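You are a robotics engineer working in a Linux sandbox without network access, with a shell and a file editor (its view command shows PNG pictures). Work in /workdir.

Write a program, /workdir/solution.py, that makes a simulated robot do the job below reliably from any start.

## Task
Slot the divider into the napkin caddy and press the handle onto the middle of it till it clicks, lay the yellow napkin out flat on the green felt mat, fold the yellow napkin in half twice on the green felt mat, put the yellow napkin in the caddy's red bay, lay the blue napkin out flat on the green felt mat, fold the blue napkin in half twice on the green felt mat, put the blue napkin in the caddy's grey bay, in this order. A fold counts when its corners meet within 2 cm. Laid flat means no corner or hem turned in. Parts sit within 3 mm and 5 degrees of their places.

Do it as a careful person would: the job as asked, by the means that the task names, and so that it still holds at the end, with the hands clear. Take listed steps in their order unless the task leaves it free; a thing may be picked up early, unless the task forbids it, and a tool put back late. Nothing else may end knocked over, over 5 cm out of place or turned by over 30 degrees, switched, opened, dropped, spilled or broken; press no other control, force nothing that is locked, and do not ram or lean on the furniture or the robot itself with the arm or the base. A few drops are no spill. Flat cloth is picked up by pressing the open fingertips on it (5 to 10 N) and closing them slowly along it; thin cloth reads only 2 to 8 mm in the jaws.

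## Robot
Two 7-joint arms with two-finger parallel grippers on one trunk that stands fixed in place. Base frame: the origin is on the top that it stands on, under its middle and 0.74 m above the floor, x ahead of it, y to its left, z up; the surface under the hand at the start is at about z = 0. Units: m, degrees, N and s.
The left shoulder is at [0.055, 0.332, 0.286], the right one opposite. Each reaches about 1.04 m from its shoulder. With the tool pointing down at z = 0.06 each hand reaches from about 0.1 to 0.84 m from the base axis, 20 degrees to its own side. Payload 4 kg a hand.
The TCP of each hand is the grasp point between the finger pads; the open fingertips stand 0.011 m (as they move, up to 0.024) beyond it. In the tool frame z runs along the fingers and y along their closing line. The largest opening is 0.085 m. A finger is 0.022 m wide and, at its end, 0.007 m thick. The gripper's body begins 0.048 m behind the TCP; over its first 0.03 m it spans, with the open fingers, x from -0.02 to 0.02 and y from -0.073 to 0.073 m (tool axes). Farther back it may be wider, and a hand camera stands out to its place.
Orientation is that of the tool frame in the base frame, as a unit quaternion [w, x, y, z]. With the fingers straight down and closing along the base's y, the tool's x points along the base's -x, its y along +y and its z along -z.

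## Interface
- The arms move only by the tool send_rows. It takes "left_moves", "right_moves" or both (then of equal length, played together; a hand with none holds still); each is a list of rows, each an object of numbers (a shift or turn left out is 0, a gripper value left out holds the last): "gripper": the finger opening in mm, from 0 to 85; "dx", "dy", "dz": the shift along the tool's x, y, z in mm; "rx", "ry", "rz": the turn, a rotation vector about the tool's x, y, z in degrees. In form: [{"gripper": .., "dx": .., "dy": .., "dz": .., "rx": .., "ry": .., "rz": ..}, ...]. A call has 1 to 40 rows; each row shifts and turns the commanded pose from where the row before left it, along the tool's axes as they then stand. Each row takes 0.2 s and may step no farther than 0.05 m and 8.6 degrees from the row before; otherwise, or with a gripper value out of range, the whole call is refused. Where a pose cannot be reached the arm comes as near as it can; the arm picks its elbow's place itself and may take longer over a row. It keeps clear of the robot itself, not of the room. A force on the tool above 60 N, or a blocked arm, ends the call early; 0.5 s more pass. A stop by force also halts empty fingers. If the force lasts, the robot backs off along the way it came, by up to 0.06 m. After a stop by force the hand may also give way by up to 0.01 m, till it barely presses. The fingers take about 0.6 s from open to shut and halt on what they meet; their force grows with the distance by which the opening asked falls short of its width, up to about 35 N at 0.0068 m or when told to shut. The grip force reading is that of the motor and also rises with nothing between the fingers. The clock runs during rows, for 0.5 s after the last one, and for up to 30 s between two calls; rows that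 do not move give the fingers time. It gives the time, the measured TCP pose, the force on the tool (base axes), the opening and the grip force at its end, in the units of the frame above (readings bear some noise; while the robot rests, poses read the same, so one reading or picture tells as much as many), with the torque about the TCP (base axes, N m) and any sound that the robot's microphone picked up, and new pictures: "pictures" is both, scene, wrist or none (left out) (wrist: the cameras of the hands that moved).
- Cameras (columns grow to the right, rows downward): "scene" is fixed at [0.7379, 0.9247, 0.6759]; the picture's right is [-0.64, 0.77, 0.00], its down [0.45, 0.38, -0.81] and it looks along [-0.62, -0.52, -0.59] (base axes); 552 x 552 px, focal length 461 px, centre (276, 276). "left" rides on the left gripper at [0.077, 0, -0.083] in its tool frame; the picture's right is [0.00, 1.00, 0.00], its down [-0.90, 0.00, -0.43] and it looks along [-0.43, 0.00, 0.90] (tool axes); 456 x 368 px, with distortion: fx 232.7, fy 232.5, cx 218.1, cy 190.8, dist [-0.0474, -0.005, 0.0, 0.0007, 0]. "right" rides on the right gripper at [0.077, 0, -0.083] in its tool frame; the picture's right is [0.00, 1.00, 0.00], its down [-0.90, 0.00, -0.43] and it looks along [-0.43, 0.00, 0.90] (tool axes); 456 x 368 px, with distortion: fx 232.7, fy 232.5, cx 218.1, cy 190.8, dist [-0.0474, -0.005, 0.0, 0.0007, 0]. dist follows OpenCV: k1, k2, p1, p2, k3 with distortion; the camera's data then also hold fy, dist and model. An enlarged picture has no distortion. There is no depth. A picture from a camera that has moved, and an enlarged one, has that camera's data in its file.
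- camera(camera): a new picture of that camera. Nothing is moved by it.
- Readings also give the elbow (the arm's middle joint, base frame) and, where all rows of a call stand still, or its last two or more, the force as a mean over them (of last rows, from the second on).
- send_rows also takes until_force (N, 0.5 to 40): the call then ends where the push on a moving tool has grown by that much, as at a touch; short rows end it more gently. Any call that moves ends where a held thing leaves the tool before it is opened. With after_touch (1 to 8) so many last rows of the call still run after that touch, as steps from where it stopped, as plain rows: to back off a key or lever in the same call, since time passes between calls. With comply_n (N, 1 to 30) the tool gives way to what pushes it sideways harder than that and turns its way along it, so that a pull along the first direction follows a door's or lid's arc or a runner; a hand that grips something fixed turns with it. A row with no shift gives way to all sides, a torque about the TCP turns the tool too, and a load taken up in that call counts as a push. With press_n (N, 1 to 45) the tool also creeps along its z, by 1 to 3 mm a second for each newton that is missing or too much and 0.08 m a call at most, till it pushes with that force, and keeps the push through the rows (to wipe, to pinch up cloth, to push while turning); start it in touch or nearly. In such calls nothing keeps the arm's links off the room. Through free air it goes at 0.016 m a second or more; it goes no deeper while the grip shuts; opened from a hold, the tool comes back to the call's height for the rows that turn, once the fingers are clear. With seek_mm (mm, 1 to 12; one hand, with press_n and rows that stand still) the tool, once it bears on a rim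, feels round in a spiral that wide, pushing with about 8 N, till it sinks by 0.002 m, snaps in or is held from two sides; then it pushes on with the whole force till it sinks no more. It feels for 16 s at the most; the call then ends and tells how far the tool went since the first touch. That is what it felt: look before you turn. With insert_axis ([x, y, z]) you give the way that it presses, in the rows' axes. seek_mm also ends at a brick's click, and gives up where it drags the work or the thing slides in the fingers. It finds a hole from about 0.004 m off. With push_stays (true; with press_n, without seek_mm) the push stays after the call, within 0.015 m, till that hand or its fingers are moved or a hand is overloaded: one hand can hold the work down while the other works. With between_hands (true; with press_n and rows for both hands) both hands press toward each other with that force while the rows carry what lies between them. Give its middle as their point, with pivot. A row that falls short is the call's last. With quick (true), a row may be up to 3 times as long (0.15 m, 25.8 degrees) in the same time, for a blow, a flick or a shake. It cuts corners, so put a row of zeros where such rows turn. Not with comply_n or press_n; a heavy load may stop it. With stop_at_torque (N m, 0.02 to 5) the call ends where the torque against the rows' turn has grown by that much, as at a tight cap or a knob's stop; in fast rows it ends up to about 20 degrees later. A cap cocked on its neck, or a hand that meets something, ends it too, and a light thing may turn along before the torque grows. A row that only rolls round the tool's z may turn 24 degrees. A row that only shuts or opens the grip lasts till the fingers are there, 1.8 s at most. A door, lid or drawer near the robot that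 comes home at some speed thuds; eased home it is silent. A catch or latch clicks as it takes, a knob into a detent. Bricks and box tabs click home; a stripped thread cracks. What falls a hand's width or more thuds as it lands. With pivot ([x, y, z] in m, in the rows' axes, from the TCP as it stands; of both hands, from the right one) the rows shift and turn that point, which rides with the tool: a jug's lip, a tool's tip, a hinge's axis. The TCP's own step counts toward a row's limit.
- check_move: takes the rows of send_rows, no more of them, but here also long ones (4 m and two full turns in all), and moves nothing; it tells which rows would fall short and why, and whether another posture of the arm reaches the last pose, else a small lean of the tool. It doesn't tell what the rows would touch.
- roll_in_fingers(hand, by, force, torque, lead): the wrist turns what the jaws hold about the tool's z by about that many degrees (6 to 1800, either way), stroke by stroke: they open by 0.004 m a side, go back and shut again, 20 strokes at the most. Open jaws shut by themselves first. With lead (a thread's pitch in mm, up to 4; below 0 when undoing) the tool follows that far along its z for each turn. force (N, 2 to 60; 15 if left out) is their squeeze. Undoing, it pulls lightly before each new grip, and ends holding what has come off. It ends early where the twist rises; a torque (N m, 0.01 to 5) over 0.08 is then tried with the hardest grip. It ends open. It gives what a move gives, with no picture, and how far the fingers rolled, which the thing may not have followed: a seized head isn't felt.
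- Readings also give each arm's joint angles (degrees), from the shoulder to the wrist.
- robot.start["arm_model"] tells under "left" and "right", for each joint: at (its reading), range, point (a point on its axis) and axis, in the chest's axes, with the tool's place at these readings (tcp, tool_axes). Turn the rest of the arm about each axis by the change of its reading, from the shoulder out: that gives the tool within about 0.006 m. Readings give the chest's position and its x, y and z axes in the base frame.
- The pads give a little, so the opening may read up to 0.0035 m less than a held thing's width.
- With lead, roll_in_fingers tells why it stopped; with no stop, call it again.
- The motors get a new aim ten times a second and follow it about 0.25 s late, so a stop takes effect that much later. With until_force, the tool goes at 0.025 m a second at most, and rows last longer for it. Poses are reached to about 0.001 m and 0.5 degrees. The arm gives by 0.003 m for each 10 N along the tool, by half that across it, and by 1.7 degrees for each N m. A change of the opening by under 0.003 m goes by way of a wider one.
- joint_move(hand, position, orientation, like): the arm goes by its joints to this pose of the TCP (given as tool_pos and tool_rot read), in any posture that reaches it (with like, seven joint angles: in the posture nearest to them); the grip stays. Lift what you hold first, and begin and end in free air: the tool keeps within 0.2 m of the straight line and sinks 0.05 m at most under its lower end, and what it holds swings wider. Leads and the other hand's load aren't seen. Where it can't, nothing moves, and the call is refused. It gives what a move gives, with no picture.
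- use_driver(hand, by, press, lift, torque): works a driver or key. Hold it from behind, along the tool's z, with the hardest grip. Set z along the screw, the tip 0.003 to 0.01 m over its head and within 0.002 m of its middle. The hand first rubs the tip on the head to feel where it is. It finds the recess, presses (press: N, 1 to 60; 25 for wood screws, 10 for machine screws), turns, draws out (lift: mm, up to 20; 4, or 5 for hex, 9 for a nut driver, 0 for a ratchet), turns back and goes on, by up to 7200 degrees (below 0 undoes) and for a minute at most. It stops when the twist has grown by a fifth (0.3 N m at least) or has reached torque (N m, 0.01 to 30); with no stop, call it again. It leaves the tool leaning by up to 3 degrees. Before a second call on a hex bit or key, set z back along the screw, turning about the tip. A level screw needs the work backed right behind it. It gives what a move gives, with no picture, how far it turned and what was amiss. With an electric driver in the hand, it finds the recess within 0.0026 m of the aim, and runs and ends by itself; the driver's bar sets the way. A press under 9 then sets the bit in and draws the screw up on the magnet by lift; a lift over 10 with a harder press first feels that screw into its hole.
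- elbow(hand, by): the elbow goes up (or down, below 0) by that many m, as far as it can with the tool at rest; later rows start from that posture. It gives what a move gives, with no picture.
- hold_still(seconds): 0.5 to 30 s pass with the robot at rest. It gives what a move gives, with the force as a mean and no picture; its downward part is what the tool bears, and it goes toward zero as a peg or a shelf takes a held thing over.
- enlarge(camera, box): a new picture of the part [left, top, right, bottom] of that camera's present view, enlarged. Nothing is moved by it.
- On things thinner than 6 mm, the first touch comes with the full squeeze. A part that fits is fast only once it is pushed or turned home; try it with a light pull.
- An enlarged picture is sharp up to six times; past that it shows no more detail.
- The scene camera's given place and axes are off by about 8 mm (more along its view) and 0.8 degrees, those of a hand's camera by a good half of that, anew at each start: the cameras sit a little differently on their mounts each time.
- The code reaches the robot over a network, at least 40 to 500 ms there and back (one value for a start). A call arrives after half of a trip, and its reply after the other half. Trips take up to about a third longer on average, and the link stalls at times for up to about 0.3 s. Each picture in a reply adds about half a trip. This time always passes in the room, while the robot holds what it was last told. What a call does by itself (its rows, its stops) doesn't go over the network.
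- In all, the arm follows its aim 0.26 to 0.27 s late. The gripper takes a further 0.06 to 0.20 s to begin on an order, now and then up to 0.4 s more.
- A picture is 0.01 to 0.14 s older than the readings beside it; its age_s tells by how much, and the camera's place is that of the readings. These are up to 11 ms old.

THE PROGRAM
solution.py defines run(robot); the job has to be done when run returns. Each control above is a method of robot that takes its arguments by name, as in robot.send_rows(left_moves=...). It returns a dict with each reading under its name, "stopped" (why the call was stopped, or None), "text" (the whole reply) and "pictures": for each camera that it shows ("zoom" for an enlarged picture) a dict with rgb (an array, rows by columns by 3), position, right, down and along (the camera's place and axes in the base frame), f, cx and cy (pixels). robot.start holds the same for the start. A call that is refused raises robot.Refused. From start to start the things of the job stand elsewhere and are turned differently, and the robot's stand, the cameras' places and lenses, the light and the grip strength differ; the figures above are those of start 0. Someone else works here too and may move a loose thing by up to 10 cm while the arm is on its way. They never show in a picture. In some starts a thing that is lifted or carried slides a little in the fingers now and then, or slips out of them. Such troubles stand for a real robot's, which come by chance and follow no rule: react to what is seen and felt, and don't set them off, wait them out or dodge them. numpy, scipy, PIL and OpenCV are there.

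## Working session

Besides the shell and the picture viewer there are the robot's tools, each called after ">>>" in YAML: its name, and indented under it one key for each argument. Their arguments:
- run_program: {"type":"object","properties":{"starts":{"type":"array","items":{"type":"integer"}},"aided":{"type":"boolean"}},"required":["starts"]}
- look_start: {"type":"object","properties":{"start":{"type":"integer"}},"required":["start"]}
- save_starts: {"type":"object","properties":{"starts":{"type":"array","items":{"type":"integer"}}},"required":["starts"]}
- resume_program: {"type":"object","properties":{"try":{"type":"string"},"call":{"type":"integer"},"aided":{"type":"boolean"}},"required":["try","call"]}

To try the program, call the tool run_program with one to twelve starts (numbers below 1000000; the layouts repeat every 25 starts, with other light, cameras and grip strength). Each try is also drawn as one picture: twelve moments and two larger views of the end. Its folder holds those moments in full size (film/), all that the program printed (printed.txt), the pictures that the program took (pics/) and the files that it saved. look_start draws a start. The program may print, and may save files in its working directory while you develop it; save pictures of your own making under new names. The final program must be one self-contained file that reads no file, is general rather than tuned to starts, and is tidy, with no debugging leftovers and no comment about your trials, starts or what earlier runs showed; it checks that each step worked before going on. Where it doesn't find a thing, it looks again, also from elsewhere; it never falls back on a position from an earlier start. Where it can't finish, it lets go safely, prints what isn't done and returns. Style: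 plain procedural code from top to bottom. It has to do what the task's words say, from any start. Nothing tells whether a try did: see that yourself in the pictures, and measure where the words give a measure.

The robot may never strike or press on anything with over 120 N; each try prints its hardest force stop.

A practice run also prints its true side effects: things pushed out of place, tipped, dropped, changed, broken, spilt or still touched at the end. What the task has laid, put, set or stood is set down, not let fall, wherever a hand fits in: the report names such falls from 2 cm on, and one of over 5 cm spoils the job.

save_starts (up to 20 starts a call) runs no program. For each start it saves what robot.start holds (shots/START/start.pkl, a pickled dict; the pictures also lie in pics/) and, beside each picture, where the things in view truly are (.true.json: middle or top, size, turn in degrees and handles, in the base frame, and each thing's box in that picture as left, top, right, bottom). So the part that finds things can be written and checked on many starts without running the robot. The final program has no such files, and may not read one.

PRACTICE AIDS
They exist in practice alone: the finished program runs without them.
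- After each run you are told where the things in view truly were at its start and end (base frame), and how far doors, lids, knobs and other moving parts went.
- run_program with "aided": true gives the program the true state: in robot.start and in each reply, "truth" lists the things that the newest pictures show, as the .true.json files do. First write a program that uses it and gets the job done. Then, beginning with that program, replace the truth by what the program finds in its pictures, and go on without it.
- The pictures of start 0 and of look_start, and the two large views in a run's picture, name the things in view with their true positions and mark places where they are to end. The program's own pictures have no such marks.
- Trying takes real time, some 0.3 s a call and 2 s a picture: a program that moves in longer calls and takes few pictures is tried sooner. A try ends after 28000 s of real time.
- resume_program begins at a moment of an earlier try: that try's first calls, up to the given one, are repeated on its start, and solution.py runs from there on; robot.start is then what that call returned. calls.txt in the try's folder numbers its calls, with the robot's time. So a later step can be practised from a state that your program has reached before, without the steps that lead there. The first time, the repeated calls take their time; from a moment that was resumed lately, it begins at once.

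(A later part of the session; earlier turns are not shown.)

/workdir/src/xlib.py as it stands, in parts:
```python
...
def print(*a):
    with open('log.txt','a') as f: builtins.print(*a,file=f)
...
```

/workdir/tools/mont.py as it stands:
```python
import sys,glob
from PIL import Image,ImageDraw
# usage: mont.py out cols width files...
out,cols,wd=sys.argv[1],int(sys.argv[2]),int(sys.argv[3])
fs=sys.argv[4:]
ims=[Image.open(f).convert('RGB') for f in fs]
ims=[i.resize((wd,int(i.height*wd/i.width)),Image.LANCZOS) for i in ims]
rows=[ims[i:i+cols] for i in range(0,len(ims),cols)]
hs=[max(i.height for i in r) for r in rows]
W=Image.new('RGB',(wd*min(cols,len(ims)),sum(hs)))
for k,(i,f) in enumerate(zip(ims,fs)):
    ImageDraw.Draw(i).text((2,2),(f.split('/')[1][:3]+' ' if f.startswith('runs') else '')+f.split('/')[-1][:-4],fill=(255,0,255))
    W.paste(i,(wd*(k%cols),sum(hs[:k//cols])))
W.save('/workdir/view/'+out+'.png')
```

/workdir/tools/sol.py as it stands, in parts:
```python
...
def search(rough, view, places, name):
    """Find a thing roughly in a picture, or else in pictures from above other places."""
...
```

```bash
cd /workdir && cat src/50_cloth.py src/60_spread.py
```

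```text
# ---------------------------------------------------------------- seeing a napkin

CELL = 0.001
SIDE = 0.275
NAPKINS = ("yellow", "blue")


def beyond_mat(points):
    """How far points lie beyond the mat's edge; below 0 they are on it."""
    middle, axes = STATE["mat"]
    return (np.abs((np.asarray(points)[..., :2] - middle[:2]) @ axes[:2, :2]) - MAT_HALF[:2]).max(-1)


def hull_mask(view, points, grid):
    """Which cells of a level grid lie behind the convex body round these points, as seen by a camera."""
    mask = np.zeros(view["free"].shape, np.uint8)
    cv2.fillConvexPoly(mask, cv2.convexHull(project(view, points).round().astype(np.int32)), 1)
    return sample(dict(view, free=mask), grid)[1]


def napkin_in(view, colour, middle, half=0.3, z=MAT_TOP + 0.002, within=None):
    """The napkin as seen from above: picture, mask and outline (anticlockwise, a point each mm), or None.

    It is sought between the points given as within, or else outside the caddy.
    """
    grid = level_grid(middle, half, z, CELL)
    rgb, seen = sample(view, grid)
    caddy = np.concatenate([corners_of(box[:2], box[2] + 0.003) for box in STATE["obstacles"]])
    seen &= ~hull_mask(view, caddy, grid) if within is None else hull_mask(view, within, grid)
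    smooth = cv2.GaussianBlur(rgb, (0, 0), 0.8)
    dyed = opened(coloured(smooth, colour) & seen, 1)
    body = largest(opened(closed(dyed, 5), 3))
    if body.sum() < 2500:
        return None
    near = cv2.dilate(body.astype(np.uint8), disc(8)) > 0
    mask = closed(dyed & near, 5)
    felt = opened(coloured(smooth, "felt") & seen, 2)
    if felt.sum() > 500:
        on_mat = beyond_mat(grid) < -0.004
        light = on_mat & near & seen & (smooth[..., 0] > 1.7 * np.median(smooth[felt][:, 0])) & closed(mask, 12)
        mask = (mask & ~on_mat) | closed((dyed & near) | light, 2)
    mask = ndimage.binary_fill_holes(largest(opened(mask, 1)))
    contour = max(cv2.findContours(mask.astype(np.uint8), cv2.RETR_EXTERNAL, cv2.CHAIN_APPROX_NONE)[0], key=len)[::-1, 0]
    line = ndimage.gaussian_filter1d(grid[contour[:, 1], contour[:, 0], :2], 1.2, axis=0, mode="wrap")
    length = np.r_[0, np.cumsum(np.linalg.norm(np.diff(line, axis=0), axis=1))]
    outline = np.stack([np.interp(np.arange(0, length[-1], CELL), length, c) for c in line.T], 1)
    tint = np.subtract(*chroma(smooth))
    hidden = cv2.erode(seen.astype(np.uint8), disc(3), borderValue=0) == 0
    others = opened(coloured(smooth, NAPKINS[colour == "yellow"]) | coloured(smooth, "teal"), 3) & seen
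    return {"rgb": rgb, "mask": mask, "origin": grid[0, 0, :2], "outline": outline, "middle": grid[mask][:, :2].mean(0),
            "area": mask.sum() * CELL ** 2, "hidden": hidden, "whole": (mask & hidden).sum() < 12, "eye": view["pos"],
            "paleness": 1 - tint / np.median(tint[mask]), "others": grid[others][::20, :2]}


def cell_of(napkin, xy):
    return np.clip(np.round((np.asarray(xy) - napkin["origin"]) / CELL).astype(int), 0, len(napkin["mask"]) - 1)


def value_at(napkin, name, xy):
    cell = cell_of(napkin, xy)
    return napkin[name][cell[..., 1], cell[..., 0]]


def inward_at(napkin, point):
    """The way from a point of the outline into the cloth."""
    cloth = napkin["origin"] + 2 * CELL * np.argwhere(napkin["mask"][::2, ::2])[:, ::-1]
    return unit(cloth[np.linalg.norm(cloth - point, axis=1) < 0.04].mean(0) - point)


def tips_of(napkin):
    """The outline's convex points, each with its chance of being one of the napkin's own corners.

    The stripes keep farther from a corner than from any other point of the hem.
    """
    line = napkin["outline"]

    def bend(span):
        ahead, behind = np.roll(line, -span, 0) - line, line - np.roll(line, span, 0)
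        return wrap(np.degrees(np.arctan2(ahead[:, 1], ahead[:, 0]) - np.arctan2(behind[:, 1], behind[:, 0])))

    inner = cv2.erode(napkin["mask"].astype(np.uint8), disc(4)) > 0
    stripes = napkin["origin"] + CELL * np.argwhere(inner & (napkin["paleness"] > 0.3))[:, ::-1]
    sharp = bend(6) + bend(16)
    tips = []
    for i in np.flatnonzero((sharp == ndimage.maximum_filter1d(sharp, 21, mode="wrap")) & (sharp > 55)):
        sides = [unit(line[(i + 24 * way) % len(line)] - line[(i + 4 * way) % len(line)]) for way in (1, -1)]
        angle = np.degrees(np.arccos(np.clip(sides[0] @ sides[1], -1, 1)))
        plain = np.linalg.norm(stripes - line[i], axis=1).min(initial=0.04)
        chance = np.interp(plain, (0.018, 0.027), (0.15, 0.65)) * np.interp(sharp[i], (70, 140), (0.15, 1))
        inward = inward_at(napkin, line[i])
        if not value_at(napkin, "hidden", line[i]):
            tips.append({"at": line[i], "index": i, "inward": inward, "angle": angle, "score": chance,
                         "grasp": line[i] + np.interp(angle, (50, 80), (0.031, 0.025)) * inward})
    return tips


def look_at_napkin(colour, near=None):
    """Look down on the napkin with the hand that is better placed; search for it if it is not near the given point."""
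    middle, yaw, looks = STATE["mat"][0][:2], 0, 0
    for lookout in middle + np.array([[0, -0.2], [0, -0.2], [0.05, 0], [0.05, -0.4], [-0.15, -0.3], [0.05, 0.1], [0.05, 0]]):
        if near is None:
            travel(REST, grip=85)
            napkin = napkin_in(snapshot("scene"), colour, middle - (0.1, 0.15), 0.38)
            near = lookout if napkin is None else napkin["middle"]
        hand = "left" if near[1] > 0.27 else "right"
        napkin = napkin_in(look_down(hand, near, 0.46 if hand == "left" else 0.38, yaw), colour, near)
        if napkin is None:
            near = None
            continue
        low, high, looks = napkin["outline"].min(0) - 0.02, napkin["outline"].max(0) + 0.02, looks + 1
        if napkin["whole"] or looks > 1:
            box = [[x, y, 0] for x in (low[0], high[0]) for y in (low[1], high[1])]
            return napkin_in(close_up(hand, box), colour, (low + high) / 2) or napkin
        near, yaw = (low + high) / 2, 90 * (high - low)[::-1].argmax() * (-1 if hand == "left" else 1)
    raise Setback(f"the {colour} napkin is not in sight")


# ---------------------------------------------------------------- laying a napkin out flat

PINCH_MM = 44
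LAYING_SLACK = [(18, 22, 22)] * 4 + [(18, 22, 18)] * 2


def stages(ways, first, last=None):
    return {hand: way[first:last] for hand, way in ways.items()}


def touch_down(ways, width, press):
    """Come down from the second stance of each way to the first, and press there; a hand without a way keeps aside."""
    travel({hand: ways[hand][1] if hand in ways else REST[hand] for hand in HANDS}, grip=width, settle=0)
    move({hand: [way[0] + np.r_[up * UP, 0, 0, 0] for up in (0.03, 0.003)] for hand, way in ways.items()}, step=0.02, settle=1)
    for _ in range(5):
        send({hand: [{"dz": 0.0}] * 3 for hand in ways}, press_n=press)
        if all(STATE["reply"][hand + "_contact_force"][2] > 0.6 * press for hand in ways):
            return
    raise Setback("the fingertips felt no table")


def check_hold(hands):
    for hand in hands:
        if opening(hand) < 0.0006:
            raise Setback(f"the {hand} hand has no cloth")


def pinch(ways, width=PINCH_MM, press=6):
    """Press the open fingertips on the cloth and shut them along it."""
    touch_down(ways, width, press)
    rows = [{"gripper": float(mm)} for mm in np.linspace(width, 0, round(width / 12) + 1)[1:]] + [{"dz": 0.0}]
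    send(dict.fromkeys(ways, rows), press_n=press)
    check_hold(ways)


def let_go(ways, width=28):
    """Open a little and leave the cloth by these ways."""
    set_grip(ways, width)
    move(ways, step=0.018, settle=0)


def flat_middle():
    """Where the flat napkin's middle belongs: on the mat, and with its corners clear of the left column."""
    mat, column = STATE["mat"][0], STATE["shoulder"]["left"]
    return np.array([max(mat[0] + 0.015, column[0] + 0.19), np.clip(column[1] + 0.058, mat[1] - 0.033, mat[1])])


def laying_stances(span, way, skew, yaws):
    """Both hands' stances from holding the cloth up to leaving it, drawn along x (way: +1 or -1) over the mat."""
    mat, home = STATE["mat"][0], flat_middle()
    depth = np.interp(span, (0.25, 0.3), (0.25, 0.22))
    if way < 0:
        start, end, low = STATE["front"] + 0.032, max(home[0] - 0.105, mat[0] + 0.165 - depth), depth - 0.03
    else:
        start, end, low = home[0] - 0.095, STATE["front"] - 0.021, depth - 0.002
    y = home[1] - 0.005 - max(0, 0.122 - span / 2)
    path = ((start, depth + 0.04), (start, low), ((start + end) / 2, low / 2 + 0.015 * way), (end - way * 0.04, 0.03), (end, 0.012), (end + 0.005, 0.08))
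    return {hand: [stance((x + max(0, sign * skew), y + sign * np.sqrt(span ** 2 - skew ** 2) / 2), z, yaws[hand]) for x, z in path]
            for hand, sign in (("left", 1), ("right", -1))}


def plan_pair(points, body, skew):
    """The ways on which two hands pinch these points (left, right), lift the napkin and lay it down; skew sets the left ahead."""
    line, middle = points[0] - points[1], np.mean(points, 0)
    swing, span = wrap(90 - np.degrees(skew / 0.3) - heading(line)), np.linalg.norm(line) - 0.012
    if abs(swing) > 115:
        return np.inf, None
    way = 1 if skew == 0 and (body - middle) @ toward(heading(line) - 90) < 0 else -1
    wanted = laying_stances(span, way, skew, dict.fromkeys(HANDS, heading(line) + swing))
    hang = (wanted["left"][0] + wanted["right"][0])[:2] / 2
    for hand, point, sign in zip(HANDS, points, (1, -1)):
        wanted[hand][:0] = [stance(point, MAT_TOP, heading(line))] + [
            stance(middle + k * (hang - middle) + sign * span / 2 * toward(heading(line) + k * swing), z, heading(line) + k * swing)
            for k, z in ((0, 0.09), (0.45, 0.24))]
    cost, ways = fit_ways(wanted, [(10, 18, 0), (12, 20, 10), (18, 22, 22)] + LAYING_SLACK)
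    return cost + abs(swing) / 60, lambda: spread_by_pair(ways, way, skew)


def spread_by_pair(ways, way, skew):
    """Lift the napkin by two points, draw it taut between them, and lay it down. Gives its middle and the way it trails."""
    pinch(ways)
    move(stages(ways, 1, 4), step=0.03)
    check_hold(HANDS)
    line = (present("left") - present("right"))[:3]
    slack = (0.3 if skew else 0.245) - np.linalg.norm(line)
    if slack > 0.02 and abs(force_on("left")[1] - force_on("right")[1]) < 3:
        shift(["left"], slack * unit(line), step=0.0025, until_force=2, settle=0)
        span = np.linalg.norm((present("left") - present("right"))[:3]) - 0.008
        ways = fit_ways(laying_stances(span, way, skew, {hand: ways[hand][3][3] for hand in HANDS}), LAYING_SLACK, (0,))[1] or ways
    dev_snap("hang", np.r_[(ways["left"][-6] + ways["right"][-6])[:2] / 2, 0.16], 0.2)  # DEV
    check_hold(HANDS)
    move(stages(ways, -6, -1), step=0.025)
    check_hold(HANDS)
    let_go(stages(ways, -1))
    return (ways["left"][-2] + ways["right"][-2])[:2] / 2 - (0.11 * way, 0), np.array([-way, 0])


def plan_trail(hand, tip):
    """The way on which one hand lifts the napkin clear by a tip and trails it out."""
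    grasp, mat, sign = stance(tip["grasp"], MAT_TOP, heading(tip["inward"])), STATE["mat"][0], 1 if hand == "left" else -1
    end = np.array([mat[0] / 2 + 0.19, mat[1] - 0.07 + sign * 0.2])
    twist = np.clip(wrap(-90 * sign - grasp[3]), -70, 70)
    wanted = [grasp, at_height(grasp, 0.12)] + [stance(end - (0, sign * back), z, grasp[3] + twist)
                                                for back, z in ((0.2, 0.36), (0.4, 0.36), (0.21, 0.17), (0.05, 0.025), (0, 0.012), (0, 0.08))]
    cost, ways = fit_ways({hand: wanted}, [(20, 20, 0), (25, 20, 20)] + [(40, 30, 30)] * 3 + [(40, 20, 20)] * 3)
    return cost, lambda: trail(ways, end, np.array([0, -sign]))


def trail(ways, end, back):
    """Gives the napkin's middle and the way it trails."""
    pinch(ways)
    move(stages(ways, 1, 4), step=0.035, settle=3)
    check_hold(ways)
    move(stages(ways, 4, -1), step=0.03)
    check_hold(ways)
    let_go(stages(ways, -1))
    return end + 0.17 * back, back


def moves_for(napkin, tips):
    """The moves that may open the napkin further: their worth, the points they pinch, and their planners.

    Trailed by any tip, a heap ends in one of its own corners. Laid down by the far end and a point
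    beside that corner, it shows a whole hem in one layer. Laid down by that hem, it lies open.
    """
    line, body, moves = napkin["outline"], napkin["middle"], []

    def pair(worth, a, b, skew):
        moves.append((worth, [a, b], [lambda: plan_pair([a, b], body, skew), lambda: plan_pair([b, a], body, -skew)]))

    for tip in tips:
        moves.append((0.2 * tip["score"], [tip["grasp"]], [lambda hand=hand, tip=tip: plan_trail(hand, tip) for hand in HANDS]))
        far = max(tips, key=lambda other: np.linalg.norm(other["at"] - tip["at"]))
        axis = far["at"] - tip["at"]
        for side in (1, -1):
            beside = line[(tip["index"] + side * 75) % len(line)]
            aside = abs((beside - tip["at"]) @ toward(heading(axis) + 90))
            worth = tip["score"] * np.interp(np.linalg.norm(axis), (0.26, 0.31), (0, 1)) * np.interp(aside, (0.015, 0.06), (0.2, 0.35))
            worth *= napkin["area"] < 0.8 * SIDE ** 2
            pair(worth, beside + 0.016 * inward_at(napkin, beside) + 0.008 * unit(axis), far["grasp"], 0.06)
        for other in tips:
            hem, chord = np.roll(line, -tip["index"], 0)[:(other["index"] - tip["index"]) % len(line)], other["at"] - tip["at"]
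            worth = np.interp(np.linalg.norm(chord), (0.205, 0.255, 0.283, 0.3), (0, 1, 1, 0))
            worth *= np.interp(np.abs((hem - tip["at"]) @ toward(heading(chord) + 90)).max(initial=0), (0.018, 0.04), (1, 0))
            worth *= np.interp([tip["angle"], other["angle"]], (52, 74, 115, 150), (0, 1, 1, 0.5)).prod()
            pair(1.3 * worth * np.sqrt(tip["score"] * other["score"]), tip["grasp"], other["grasp"], 0)
    return moves


def open_up(napkin, memory):
    """Make the most promising move that is within reach."""
    tips = tips_of(napkin)
    if tips and memory["trailed"] is not None:
        max(tips, key=lambda tip: tip["at"] @ memory["trailed"])["score"] = 1.0

    def free(point):
        return (clearance(np.r_[point, 0]) > 0.035 and point[0] < STATE["front"] - 0.013
                and np.linalg.norm(napkin["others"] - point, axis=1).min(initial=1) > 0.033)

    moves = [(worth * 0.6 ** sum(np.linalg.norm(point - place) < 0.02 for point in points for place in memory["missed"]), points, planners)
             for worth, points, planners in moves_for(napkin, tips) if worth > 0 and all(map(free, points))]
    for worth, points, planners in sorted(moves, key=lambda entry: -entry[0])[:14]:
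        cost, act = min((planner() for planner in planners), key=lambda plan: plan[0])
        dev_log("choice", worth, points, cost)  # DEV
        if cost < 60:
            dev_napkin("pick", napkin, DEV["colour"], points, tips)  # DEV
            memory.update(missed=memory["missed"] + memory["tried"], tried=points)
            near, trailed = act()
            memory.update(near=near, trailed=trailed, missed=[], tried=[], slides=0)
            return
    raise Setback("no tip of the napkin is within reach")


def square_round_napkin(napkin):
    """The corners of the square that the napkin would fill if it lay flat, and how far and where the cloth falls short of it."""
    line = napkin["outline"][::4]

    def misses(x):
        beyond = np.abs((line - x[:2]) @ turn("z", 500 * x[2])[:2, :2]).max(1) - SIDE / 2
        return np.r_[beyond, np.repeat(np.maximum(beyond, 0), 3)]

    middle, _, angle = cv2.minAreaRect((line * 1000).astype(np.float32))
    x = least_squares(misses, np.r_[np.array(middle) / 1000, angle / 500], loss="soft_l1", f_scale=0.002).x
    square = x[:2] + SIDE / np.sqrt(2) * toward(500 * x[2] + np.arange(45, 360, 90)).T
    rim = np.linspace(square, np.roll(square, -1, 0), 20).reshape(-1, 2)
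    gaps = np.linalg.norm(rim[:, None] - napkin["outline"], axis=2).min(1)
    return square, gaps.max(), rim[gaps.argmax()]


def plan_slide(paths, yaws):
    stops = ((0, 0.06), (0, MAT_TOP), (1, MAT_TOP), (1, 0.06))
    return min((fit_ways({hand: [stance(path[i], z, yaw) for i, z in stops] for hand, path in paths.items()}, [(40, 20, 15)] * 4)
                for yaw in yaws), key=lambda plan: plan[0])


def slide(plans, press, width=0):
    """Press the fingertips down and draw them along the table, by the cheapest of these plans."""
    cost, ways = min(plans, key=lambda plan: plan[0])
    dev_log("slide", cost, press)  # DEV
    if ways is None:
        raise Setback("that part of the napkin is out of reach")
    touch_down({hand: way[1::-1] for hand, way in ways.items()}, width, press)
    move({hand: [present(hand, way[1][3]) + way[2] - way[1]] for hand, way in ways.items()}, step=0.007, press_n=press, settle=0)
    move(stages(ways, 3), step=0.02, settle=0)


def stroke_out(napkin, bare):
    """Stroke a flap that lies turned in on top of the napkin out toward the place that it leaves bare."""
    crease = napkin["outline"][np.linalg.norm(napkin["outline"] - bare, axis=1).argmin()]
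    out = -inward_at(napkin, crease)
    path = crease - (0.008 + 0.5 * np.linalg.norm(bare - crease)) * out, bare + 0.008 * out
    dev_napkin("stroke", napkin, DEV["colour"], path, [])  # DEV
    slide([plan_slide({hand: path}, [heading(out) + 90]) for hand in HANDS], 2.5)


def lift_corner(napkin, bare):
    """Lift the cloth beside a part that is tucked under, so that this swings out, and lay it down with that part trailing."""
    crease = napkin["outline"][np.linalg.norm(napkin["outline"] - bare, axis=1).argmin()]
    inward = inward_at(napkin, crease)
    wanted = [stance(crease + s * inward, z, heading(inward)) for s, z in (
        (0.03, MAT_TOP), (0.04, 0.07), (0.035, 0.05), (0.06, 0.012), (0.065, 0.07))]
    cost, ways = min((fit_ways({hand: wanted}, [(20, 20, 0)] + [(20, 20, 15)] * 4) for hand in HANDS), key=lambda plan: plan[0])
    dev_log("NOTE", "lift"); dev_napkin("lift", napkin, DEV["colour"], [crease, wanted[0]], [])  # DEV
    if ways is None:
        raise Setback("that part of the napkin is out of reach")
    pinch(ways)
    move(stages(ways, 1, 2), step=0.02)
    dev_snap("lifted", np.r_[crease, 0.03], 0.08)  # DEV
    move(stages(ways, 2, -1), step=0.012)
    let_go(stages(ways, -1))


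def smooth(napkin, square):
    """Draw the napkin to or fro by two corners, spreading them: wrinkles come out, and what is tucked under rolls out behind."""
    home = flat_middle()
    stops = {-1: home[0] - SIDE / 2 + 0.016, 1: STATE["front"] - 0.018}
    way = 1 if square[:, 0].mean() < (stops[1] + stops[-1]) / 2 else -1
    inner = cv2.erode(napkin["mask"].astype(np.uint8), cv2.getStructuringElement(cv2.MORPH_ELLIPSE, (37, 27)))
    inner = napkin["origin"] + CELL * np.argwhere(inner)[:, ::-1]
    inner = inner[inner[:, 0] < stops[1]]
    corners = [square[np.argmax(square @ (way, sign))] for sign in (1, -1)]
    starts = [inner[np.linalg.norm(inner - corner, axis=1).argmin()] for corner in corners]
    span = np.linalg.norm(starts[0] - starts[1])
    span += np.clip(0.6 * (SIDE - 0.023 - span), 0, 0.03)
    dev_napkin("slide", napkin, DEV["colour"], [*square, *starts], [])  # DEV
    side = home[1] - SIDE / 2 + 0.013
    slide([plan_slide({"left": (starts[0], (stops[way], side + span)), "right": (starts[1], (stops[way], side))}, (0, 90))], 3.5)


def flatten_once(napkin, memory):
    """Give the napkin's corners if it lies flat on the mat, or else make one move toward that."""
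    square, gap, bare = square_round_napkin(napkin)
    share = napkin["area"] / SIDE ** 2
    dev_log("share", share, "gap", gap, "off", beyond_mat(square).max(), "whole", napkin["whole"])  # DEV
    slides, on_mat = memory["slides"], beyond_mat(square).max() < 0.012
    if gap < 0.009 and share > 0.93 and on_mat and slides:
        dev_napkin("flat", napkin, DEV["colour"], square, [])  # DEV
        return square
    if gap > 0.075 or share < 0.62 or slides >= (6 if gap < 0.03 else 3) + (not on_mat):
        open_up(napkin, memory)
        return None
    memory.update(slides=slides + 1, trailed=None, near=flat_middle() + (0.02, 0))
    if slides == 2 and 0.009 < gap < 0.045:
        stroke_out(napkin, bare)
    elif slides == 4 and 0.009 < gap < 0.03:
        lift_corner(napkin, bare)
    else:
        smooth(napkin, square)
    return None
```

```bash
cd /workdir && cat src/90_dev.py tools/b.sh exp/go.py exp/common.py exp/all.py; cat tools/multi.sh tools/sum.py
```

```text
# ---------------------------------------------------------------- DEV
import pickle, os, time, traceback, sys
np.set_printoptions(precision=4, suppress=True, linewidth=220)
DEV = {"n": 0, "calls": 0, "truth": {}, "t0": time.time()}
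def dev_log(*a):
    if DEV.get("offline"):
        if DEV["offline"] > 1: print(*a)
        return
    with open("log.txt", "a") as f: print("[%d %.0fs]" % (DEV["calls"], STATE["reply"]["t"]), *[round(float(x), 4) if isinstance(x, (float, np.floating)) else x for x in a], file=f)
def dev_view(view):
    DEV["n"] += 1
    view["id"] = "%03d_%s_%s" % (DEV["calls"], view["camera"], sys._getframe(2).f_code.co_name)
    view["truth"] = dict(DEV["truth"]); view["mat"] = STATE.get("mat"); view["caddy"] = STATE.get("caddy")
    os.makedirs("v", exist_ok=True)
    pickle.dump(view, open("v/%s.pkl" % view["id"], "wb"))
def dev_img(name, rgb):
    if DEV.get("offline"): DEV["img"] = rgb; return
    os.makedirs("d", exist_ok=True)
    cv2.imwrite("d/%03d_%s.png" % (DEV["calls"], name), np.clip(rgb, 0, 255).astype(np.uint8)[:, :, ::-1])
def dev_snap(name, p, half=0.2, camera="scene"):
    p = np.r_[p, 0][:3]
    v = close_up(camera, [p + half * np.array(d) for d in np.r_[np.eye(3), -np.eye(3)]])
    im = v["rgb"].copy()
    for n, t in DEV["truth"].items():
        if n.endswith("napkin"):
            for i, u in enumerate(project(v, t["own_corners"]).astype(int)):
                cv2.circle(im, tuple(map(int, u)), 3, (255, 0, 0), 1); cv2.putText(im, str(i), (int(u[0]) + 4, int(u[1]) - 4), 0, 0.45, (255, 0, 0))
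    dev_img(name, im)
def dev_truth(name, tag=""):
    t = DEV["truth"].get(name)
    if t:
        dev_log("TRUTH", tag, name, *[t[k] for k in ("own_corners", "lies_open", "top_z", "centre", "yaw", "tilt") if k in t])
    return t
def dev_mark(tag):
    dev_log("MARK", tag, "real", round(time.time() - DEV["t0"]))
    pickle.dump({k: v for k, v in STATE.items() if k != "robot"}, open("state_%03d.pkl" % DEV["calls"], "wb"))
class DevRobot:
    def __init__(self, robot):
        self.r = robot; self.start = robot.start; self.Refused = robot.Refused
        DEV["truth"].update({t["name"]: t for t in robot.start.get("truth", [])})
    def __getattr__(self, name):
        def call(**kw):
            r = getattr(self.r, name)(**kw); DEV["calls"] += 1
            DEV["truth"].update({t["name"]: t for t in r.get("truth", [])})
            if "t" in r:
                hs = [h for h in HANDS if h + "_moves" in kw or kw.get("hand") == h]
                st = [f.name for f in traceback.extract_stack()[:-1] if f.filename.endswith("solution.py") and f.name not in ("send", "play", "run")]
                extra = {k: r[k] for k in r if not k.startswith(("left_", "right_", "chest", "stopped")) and "allow" not in k and k not in ("text", "t", "truth", "pictures")}
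                with open("calls.log", "a") as f:
                    print(DEV["calls"], r["t"], ">".join(st[-3:]), [len(v) for k, v in kw.items() if k.endswith("moves")][:1], {k: v for k, v in kw.items() if not k.endswith("moves")} or "",
                          *["%s %s w%.1f F%s j%d/%d" % (h[0].upper(), ",".join("%.1f" % (1000 * x) for x in r[h + "_tool_pos"]), ",".join("%.1f" % x for x in r[h + "_contact_force"]) and 1000 * r[h + "_grip_width"], ",".join("%.1f" % x for x in r[h + "_contact_force"]), r[h + "_joint angles"][1], r[h + "_joint angles"][2]) for h in hs], (r["stopped"] or "")[:110], extra or "", file=f)
            return r
        return call
def dev_resume(robot):
    """Restore the state that was saved at the moment this run resumes from."""
    import glob
    if robot.start.get("t", 1) == 0: return False
    for f in sorted(glob.glob("/workdir/runs/*/state_*.pkl"), reverse=True):
        s = pickle.load(open(f, "rb"))
        if -0.3 < robot.start["t"] - s["reply"]["t"] < 6 and all(np.allclose(s["reply"][h + "_joint angles"], robot.start[h + "_joint angles"], atol=0.8) for h in HANDS):
            STATE.update(s); STATE.setdefault("front", s["mat"][0][0] + 0.223); STATE.update(robot=robot, reply=robot.start); DEV["calls"] = int(f[-7:-4]); dev_log("RESUMED", f); return True
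    raise SystemExit("no state %s" % {k: v for k, v in robot.start.items() if k == "t" or "joint" in k})
def dev_napkin(name, nap, colour, picks=(), tips=None, truth=None):
    im = np.clip(nap["rgb"] * 1.4, 0, 255).astype(np.uint8).copy()
    px = lambda p: tuple(int(v) for v in cell_of(nap, np.asarray(p)[:2]))
    for p in nap["outline"][::4]: im[px(p)[::-1]] = (255, 255, 255)
    for t in tips if tips is not None else tips_of(nap):
        cv2.circle(im, px(t["at"]), 2, (0, 255, 255), 1)
        cv2.putText(im, "%d" % (100 * t["score"] if "score" in t else t["angle"]), px(t["at"] - 0.018 * t["inward"] + [-0.008, 0.004]), 0, 0.38, (0, 255, 255))
    t = (truth or DEV["truth"]).get(colour + " napkin")
    for i, c in enumerate(t["own_corners"] if t else []):
        cv2.circle(im, px(c), 4, (255, 0, 0), 1); cv2.putText(im, str(i), px(np.array(c) + [0.005, -0.003, 0]), 0, 0.45, (255, 0, 0))
    for p in picks: cv2.drawMarker(im, px(p), (255, 0, 255), cv2.MARKER_TILTED_CROSS, 8, 2)
    c = np.clip(cell_of(nap, (nap["outline"].min(0) + nap["outline"].max(0)) / 2), 200, max(200, len(im) - 200))
    dev_img(name, im[c[1] - 200:c[1] + 200, c[0] - 200:c[0] + 200])
def dev_tips(tag, hands=HANDS, half=0.05):
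    for h in hands:
        p, r = measured(h); dev_snap(tag + h[0], p + 0.024 * r[:, 2] + 0.015 * r[:, 0], half, h)
def dev_fit(name, views, pose, share):
    dev_log("fit", name, pose[0], round(heading(pose[1][:, 0]), 2), "tilt", round(np.degrees(pose[1][2, 0]), 2), round(share, 2))
    for j, v in enumerate(views):
        im = np.clip(v["rgb"] * 1.3, 0, 255).astype(np.uint8)
        for (i, w, line, sights, count), miss in zip(*DEV["seen"]):
            if w is v:
                a, b = project(v, pose[0] + line @ pose[1].T)
                for u in (a, b): cv2.circle(im, tuple(int(round(x)) for x in u), 2, (0, 128, 255), 1)
                for u, m in zip(project(v, v["pos"] + sights @ v["axes"]), miss):
                    cv2.circle(im, tuple(int(round(x)) for x in u), 1, (0, 255, 0) if abs(m) < 1.2 else (255, 0, 255), -1)
        dev_img("fit%s%d" % (name, j), im)
def dev_error():
    e = sys.exc_info()
    dev_log("ERROR", repr(e[1]), " > ".join("%s:%d" % (f.name, f.lineno) for f in traceback.extract_tb(e[2])[-5:]))
def dev_pairs(colour):
    if colour + " napkin" not in DEV["truth"]: return [0] * 6
    c = np.array(dev_truth(colour + " napkin")["own_corners"]); return sorted(int(1000 * np.linalg.norm(c[i] - c[j])) for i in range(4) for j in range(i))
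def dev_look(colour, napkin, memory):
    p = dev_pairs(colour); dev_mark("look")
    if memory["stage"]:
        dev_log("NOTE", "F%d@%d" % (memory["stage"], DEV["calls"]), *(p[:2] if memory["stage"] == 1 else p[-1:])); dev_napkin("fold%d" % memory["stage"], napkin, colour, tips=[])
    if STATE["reply"]["t"] > DEV.get("until", 1e9) + 100 * bool(memory["stage"]): raise TimeoutError
def dev_bay(colour, napkin):
    if napkin is not None: dev_napkin("bay", napkin, colour, tips=[])
    dev_log("NOTE", "BAY", dev_pairs(colour)[-1]); dev_mark("look")
job = run
cd /workdir; (echo "import glob; VAR=max(int(f.split('/')[-1][:3]) for f in glob.glob('/workdir/runs/*') if glob.glob(f+'/film.png'))-$(ls runs | tail -n 1 | cut -c1-3 | sed 's/^0*//')"; cat exp/common.py exp/$1.py) > /tmp/main.py; python3 tools/build.py dev /tmp/main.py; rm -f view/a.png; date +%T
def run(robot):
    robot=DevRobot(robot);dev_resume(robot)
    colour='blue' if 'memory blue' in STATE else 'yellow';DEV['until']=robot.start['t']+30
    try: fold_and_stow(colour);dev_mark('stowed')
    except Exception: dev_error()
def top(tag,near=None,side=True):
    colour=DEV['colour']
    nap=look_at_napkin(colour,STATE['mat'][0][:2] if near is None else near);dev_napkin(tag,nap,colour,tips=[])
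    if side: dev_snap('side',np.r_[nap['middle'],0.0],0.05+0.3*np.ptp(nap['outline'],axis=0).max())
    c=np.array(dev_truth(colour+' napkin',tag)['own_corners']);dev_log('PAIRS',sorted(int(1000*np.linalg.norm(c[i]-c[j])) for i in range(4) for j in range(i)),*rectangle_of(nap,0));dev_mark(tag)
    return nap
def which():
    snapshot('scene');DEV['colour']=min(NAPKINS,key=lambda c:np.linalg.norm(DEV['truth'].get(c+' napkin',{'centre':[9,9,9]})['centre']-STATE['mat'][0]))
def dump_yellow():
    snapshot('scene');c=DEV['truth']['yellow napkin']['centre'];to=STATE['caddy'][0][:2]+(0.03,0.06)
    ways=fit_ways({'left':[stance(c,z,0) for z in (0.003,0.1,0.32)]+[stance((0.36,0.5),0.34,0),stance(to,0.34,0),stance(to,0.14,0)]},[(40,20,0)]+[(40,20,20)]*5)[1]
    pinch(ways,70,8);move(stages(ways,1));set_grip(['left'],85)
def run(robot):
    robot=DevRobot(robot);DEV['until']=1050
    try: job(robot)
    except Exception: dev_error()
# multi.sh N cols width [log regex] : last N runs
cd /workdir; date +%T; F=""; for R in $(ls -d runs/* | tail -n $1); do echo "== $R"; sed 's/yellow napkin //;s/blue napkin //' $R/log.txt | grep -E "${4:-PAIRS|ERROR|VAR}" | cut -c1-190; F="$F $(ls $R/d/*.png | grep -E "${5:-.}")"; done; python3 tools/mont.py a $2 $3 $F
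import sys,glob,re,time
P=sys.argv[1] if len(sys.argv)>1 else sorted(glob.glob('/workdir/runs/*'))[-1].split('/')[-1][:3]
print(time.strftime('%T'))
for r in sorted(glob.glob(f'/workdir/runs/{P}*')):
    out=[];last=None
    for l in open(r+'/log.txt'):
        m=re.match(r'\[(\d+) (\d+)s\] (\w+) ?(.*)',l)
        if not m: continue
        c,t,k,rest=m.groups();w=rest.split()
        if k=='share': out.append('|%s:%d%%g%d'%(c,100*float(w[0]),1000*float(w[2])))
        elif k=='choice': out.append(('P' if rest.count('array')==2 else 'T')+('x' if float(w[-1])>=60 else ''))
        elif k=='slide': out.append('S')
        elif k=='blue': out.append('BLUE' if w[0]=='1' else 'YEL')
        elif k=='ERROR': out.append('!'+rest.replace("Setback('the ",'')[:26]+'@'+'>'.join(x.split(':')[0][:8] for x in rest.split(' > ')[-3:]))
        elif k=='NOTE': out.append('{%s}'%rest)
        elif k=='MARK' and w[0] not in('look',): out.append('<%s %s %ss>'%(w[0],c,t))
    print(r.split('start')[-1],' '.join(out))
```

```bash
cd /workdir && ls exp tools; for r in runs/067*; do grep -h -B2 "NOTE F1" $r/log.txt | grep -A4 TRUTH | head -0; python3 - "$r" <<'E'
import sys,re
r=sys.argv[1];t=open(r+'/log.txt').read()
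calls=open(r+'/calls.log').read().split('\n')
for m in re.finditer(r'TRUTH  yellow napkin (\[\[.*?\]\]) (\S+) (\S+)[^\n]*\n[^\n]*MARK look[^\n]*\n[^\n]*NOTE F1@(\d+) (\d+) (\d+)',t):
    n=int(m.group(4)); w=[re.findall(r' w([\d.]+)',c) for c in calls[n-12:n] if 'first_fold' in c]
    print(r[-3:],n,m.group(5),m.group(6),'open',m.group(2),'top',m.group(3),w[-5:-2])
E
done
```

```text
exp:
all.py
c1.py
c2.py
c3.py
common.py
e1.py
e10.py
e11.py
e12.py
e13.py
e14.py
e15.py
e2.py
e3.py
e4.py
e5.py
e6.py
e7.py
e8.py
e9.py
f1.py
f2.py
f3.py
g1.py
g2.py
go.py
i1.py
old_cloth.py
old_common.py
old_fold.py
old_spread.py
p1.py
s1.py
s2.py
s3.py
s4.py
u1.py

tools:
b.sh
build.py
col.py
dry.py
f2.py
last.sh
log.sh
mock.py
mock_caddy.py
mock_spread.py
mont.py
multi.sh
off.py
rows.py
sol.py
sum.py
summ.py
tipstat.py
tr.py
500 219 2 9 open 0.5 top 0.02 []
500 355 3 10 open 0.51 top 0.019 []
502 208 5 5 open 0.52 top 0.017 []
502 356 6 10 open 0.52 top 0.017 []
506 141 21 31 open 0.54 top 0.026 []
506 220 6 8 open 0.52 top 0.018 []
506 388 8 9 open 0.53 top 0.02 []
507 166 12 19 open 0.52 top 0.02 []
509 199 16 26 open 0.5 top 0.025 []
509 336 8 9 open 0.5 top 0.019 []
510 215 15 21 open 0.53 top 0.019 []
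510 361 15 21 open 0.52 top 0.019 []
512 160 10 11 open 0.49 top 0.018 []
512 316 10 14 open 0.51 top 0.02 []
514 229 7 9 open 0.53 top 0.016 []
514 412 4 7 open 0.53 top 0.018 []
520 227 8 13 open 0.51 top 0.021 []
523 173 5 8 open 0.51 top 0.011 []
523 316 8 12 open 0.53 top 0.018 [['2.7', '2.4'], ['2.5', '2.4'], ['2.5', '2.4']]
523 417 4 4 open 0.52 top 0.018 []
```

```bash
cd /workdir && python3 tools/mont.py a 7 250 $(ls runs/067*/d/*fold1.png | head -21)
```

```text
(no output)
```

View /workdir/view/a.png

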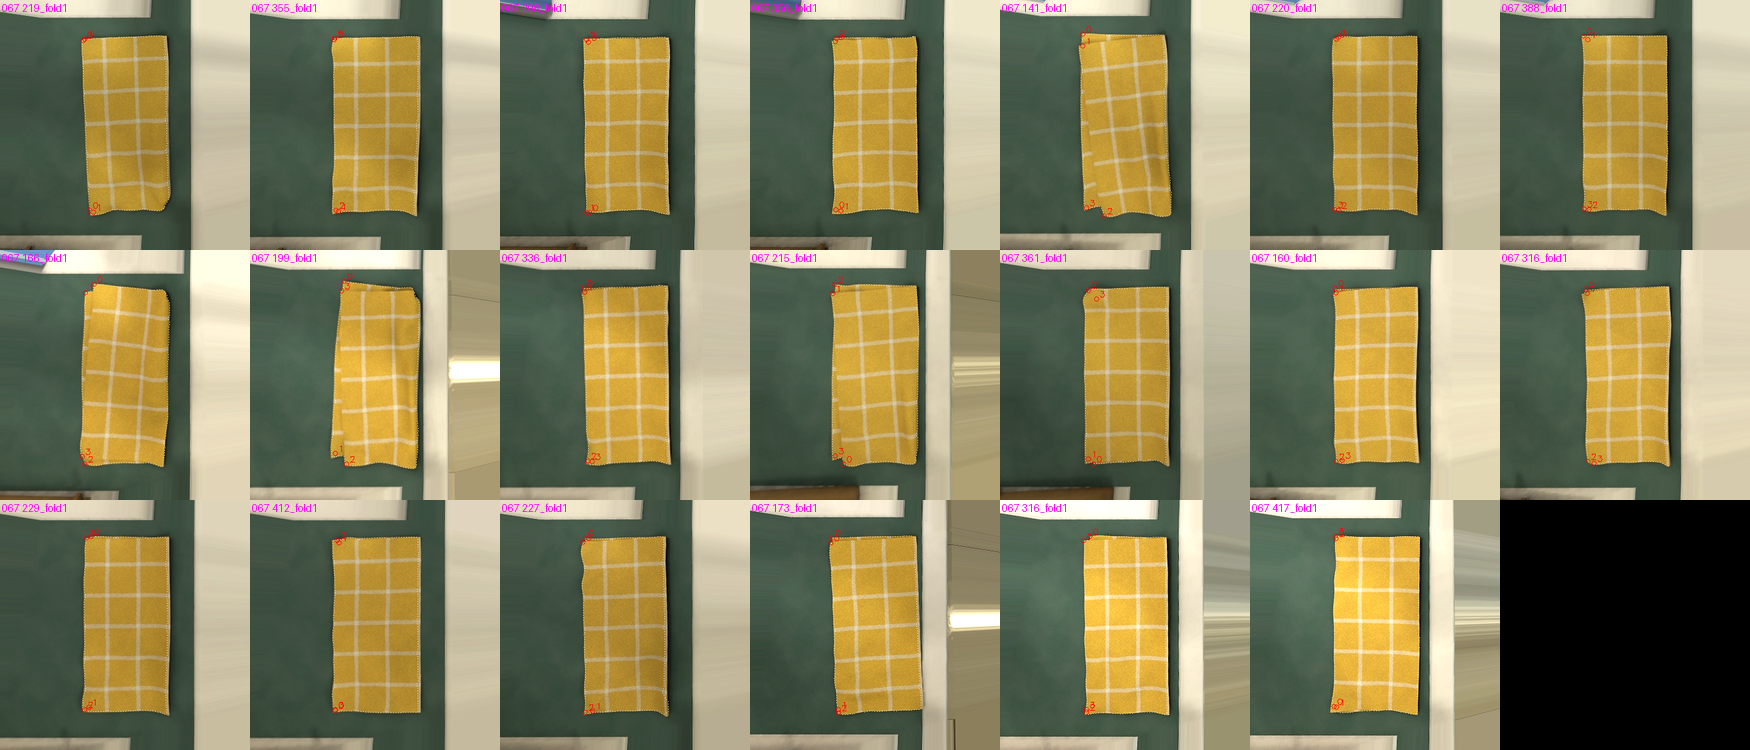

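```bash
cd /workdir && cat > tools/f1.py <<'E'
import sys,re,glob,numpy as np
for r in sorted(glob.glob('/workdir/runs/%s*'%sys.argv[1])):
    t=open(r+'/log.txt').read()
    calls={int(c.split()[0]):c for c in open(r+'/calls.log').read().split('\n') if c}
    looks=[(int(m.group(1)),np.array(eval(m.group(2)))) for m in re.finditer(r'\[(\d+) \d+s\] TRUTH  \w+ napkin (\[\[.*?\]\])',t)]
    for m in re.finditer(r'NOTE F1@(\d+) (\d+) (\d+)',t):
        n=int(m.group(1));i=[a for a,_ in looks].index(n);n0,c0=looks[i-1];c1=looks[i][1]
        cs=[calls[k] for k in range(n0,n) if k in calls and 'pinch' in calls[k].split()[2]]
        o=np.argsort(-c0[:,1]);s=''
        for h,pair in zip('LR',(o[:2],o[2:])):
            a,b=sorted(pair,key=lambda k:c0[k,0]);mid=(c0[a]+c0[b])/2*1000
            ps=[re.search(h+r' ([-\d.,]+) w([\d.]+) F([-\d.,]+)',c) for c in cs[-2:]]
            p=[np.array(eval(x.group(1))) for x in ps]
            s+=' | %s top-bot %3d,%3d  len %d pinch dx %5.1f>%5.1f dy %5.1f w%s F%s'%(h,*(1000*(c1[a]-c1[b])[:2]),1000*np.linalg.norm(c0[a]-c0[b]),p[0][0]-mid[0],p[1][0]-mid[0],p[1][1]-mid[1],ps[1].group(2),ps[1].group(3).split(',')[0])
        print(r[-3:],n,s)
E
python3 tools/f1.py 067; grep "plan first" runs/067*/log.txt | cut -c14-200 | head -8
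```

```text
500 219  | L top-bot   6,  3  len 272 pinch dx   0.0> -0.6 dy -19.3 w2.7 F-0.4 | R top-bot  -2,  1  len 273 pinch dx   2.7>  2.0 dy  16.6 w2.0 F-1.5
500 355  | L top-bot  -4, -2  len 274 pinch dx   1.4>  1.2 dy -21.4 w1.9 F0.9 | R top-bot  -1,  3  len 278 pinch dx   2.6>  0.9 dy  16.6 w2.2 F-1.2
502 208  | L top-bot  -5, -1  len 276 pinch dx   2.4>  2.5 dy -21.3 w2.0 F-0.9 | R top-bot  -3, -3  len 275 pinch dx   0.1> -0.2 dy  13.3 w2.3 F-0.2
502 356  | L top-bot  -8, -2  len 272 pinch dx   4.7>  3.7 dy -18.7 w1.9 F-3.2 | R top-bot  -2,  5  len 273 pinch dx   3.0>  2.7 dy  13.1 w1.9 F-0.2
506 141  | L top-bot  27, 13  len 272 pinch dx   3.6>  3.2 dy -18.7 w2.0 F-0.7 | R top-bot   0, 18  len 272 pinch dx  -0.7>  0.0 dy  15.9 w2.1 F0.8
506 220  | L top-bot  -6, -1  len 272 pinch dx   5.1>  4.5 dy -23.0 w2.0 F-2.1 | R top-bot  -3,  3  len 269 pinch dx   0.9>  0.5 dy  16.3 w2.2 F-1.0
506 388  | L top-bot  -8, -1  len 276 pinch dx   3.6>  2.7 dy -21.1 w2.1 F0.1 | R top-bot  -7, -6  len 276 pinch dx   4.3>  3.8 dy  15.4 w1.9 F-1.2
507 166  | L top-bot  -4,-12  len 273 pinch dx   3.6>  3.0 dy -16.3 w2.5 F-0.8 | R top-bot  13,-14  len 277 pinch dx   5.5>  4.2 dy  16.2 w2.5 F-1.1
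509 199  | L top-bot  18, 17  len 276 pinch dx   4.2>  3.6 dy -17.9 w2.7 F-0.6 | R top-bot  -4, 15  len 276 pinch dx  -0.5> -0.3 dy  18.1 w2.1 F-0.2
509 336  | L top-bot  -7, -1  len 274 pinch dx   5.9>  4.9 dy -18.2 w2.0 F-0.7 | R top-bot   1,  6  len 275 pinch dx   1.6>  0.4 dy  17.7 w1.8 F-1.1
510 215  | L top-bot  13, 12  len 273 pinch dx   2.6>  2.5 dy -17.6 w3.1 F-0.7 | R top-bot  -3, 13  len 274 pinch dx   1.1>  0.8 dy  14.3 w1.9 F-0.3
510 361  | L top-bot  -8, -8  len 273 pinch dx   0.1> -0.5 dy -18.1 w1.9 F-0.4 | R top-bot -13,-14  len 272 pinch dx   2.3>  2.1 dy  15.3 w2.0 F-0.1
512 160  | L top-bot  -9,  2  len 275 pinch dx   4.1>  3.5 dy -18.5 w1.9 F-1.0 | R top-bot   1,  6  len 271 pinch dx  -0.7> -0.8 dy  14.5 w2.1 F0.0
512 316  | L top-bot -10, -3  len 275 pinch dx   2.6>  2.1 dy -20.9 w2.0 F-0.6 | R top-bot   1,  6  len 272 pinch dx  -1.0> -0.1 dy  15.5 w1.8 F1.0
514 229  | L top-bot  -7,  4  len 273 pinch dx   4.3>  4.9 dy -16.5 w2.0 F-0.4 | R top-bot  -7,  2  len 272 pinch dx   2.6>  1.7 dy  18.5 w2.3 F-1.4
514 412  | L top-bot   0,  1  len 276 pinch dx   2.2>  2.4 dy -20.5 w5.1 F-1.0 | R top-bot  -3, -3  len 270 pinch dx   2.7>  3.4 dy  13.9 w2.2 F0.9
520 227  | L top-bot -12,  2  len 276 pinch dx   3.9>  3.7 dy -18.1 w1.8 F-0.5 | R top-bot  -4,  6  len 278 pinch dx   2.1>  1.3 dy  17.6 w2.1 F-1.9
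523 173  | L top-bot   0,  4  len 275 pinch dx   4.5>  4.1 dy -19.2 w2.0 F0.1 | R top-bot  -2,  8  len 275 pinch dx   1.1> -0.5 dy  17.0 w2.5 F-1.6
523 316  | L top-bot   0,  4  len 276 pinch dx   4.2>  4.0 dy -22.4 w2.2 F-0.8 | R top-bot  -9,  6  len 275 pinch dx   2.7>  2.5 dy  15.3 w1.9 F-0.5
523 417  | L top-bot  -3, -1  len 275 pinch dx   1.9>  1.8 dy -19.8 w2.7 F-0.8 | R top-bot  -1, -3  len 275 pinch dx   3.5>  2.6 dy  15.4 w2.4 F-1.7
t500/log.txt:[207 571s] plan first_fold 0.7203 [[86, 0, -6], [90, 0, -8], [90, 0, 0]] [[86, 0, 0], [90, 0, 0], [90, 0, 0]]
t500/log.txt:[343 963s] plan first_fold 0.7559 [[89, 0, -6], [90, 0, -8], [90, 0, 0]] [[89, 0, 0], [90, 0, 0], [90, 0, 0]]
t502/log.txt:[197 553s] plan first_fold 0.8693 [[89, 0, -6], [90, 0, -8], [90, 0, 0]] [[89, 0, 0], [90, 0, 0], [90, 0, 0]]
t502/log.txt:[344 989s] plan first_fold 0.9181 [[89, 0, -6], [90, 0, -8], [90, 0, 0]] [[89, 0, 0], [90, 0, 0], [90, 0, 0]]
t506/log.txt:[129 342s] plan first_fold 0.8205 [[89, 0, -6], [90, 0, -8], [90, 0, 0]] [[89, 0, 0], [90, 0, 0], [90, 0, 0]]
t506/log.txt:[209 576s] plan first_fold 0.7695 [[88, 0, -6], [90, 0, -8], [90, 0, 0]] [[88, 0, 0], [90, 0, 0], [90, 0, 0]]
t506/log.txt:[376 1040s] plan first_fold 0.7749 [[90, 0, -6], [90, 0, -8], [90, 0, 0]] [[90, 0, 0], [90, 0, 0], [90, 0, 0]]
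t507/log.txt:[154 376s] plan first_fold 2.008 [[91, 0, 0], [90, 0, -8], [90, 0, 0]] [[91, 0, 0], [90, 0, 0], [90, 0, 0]]
```

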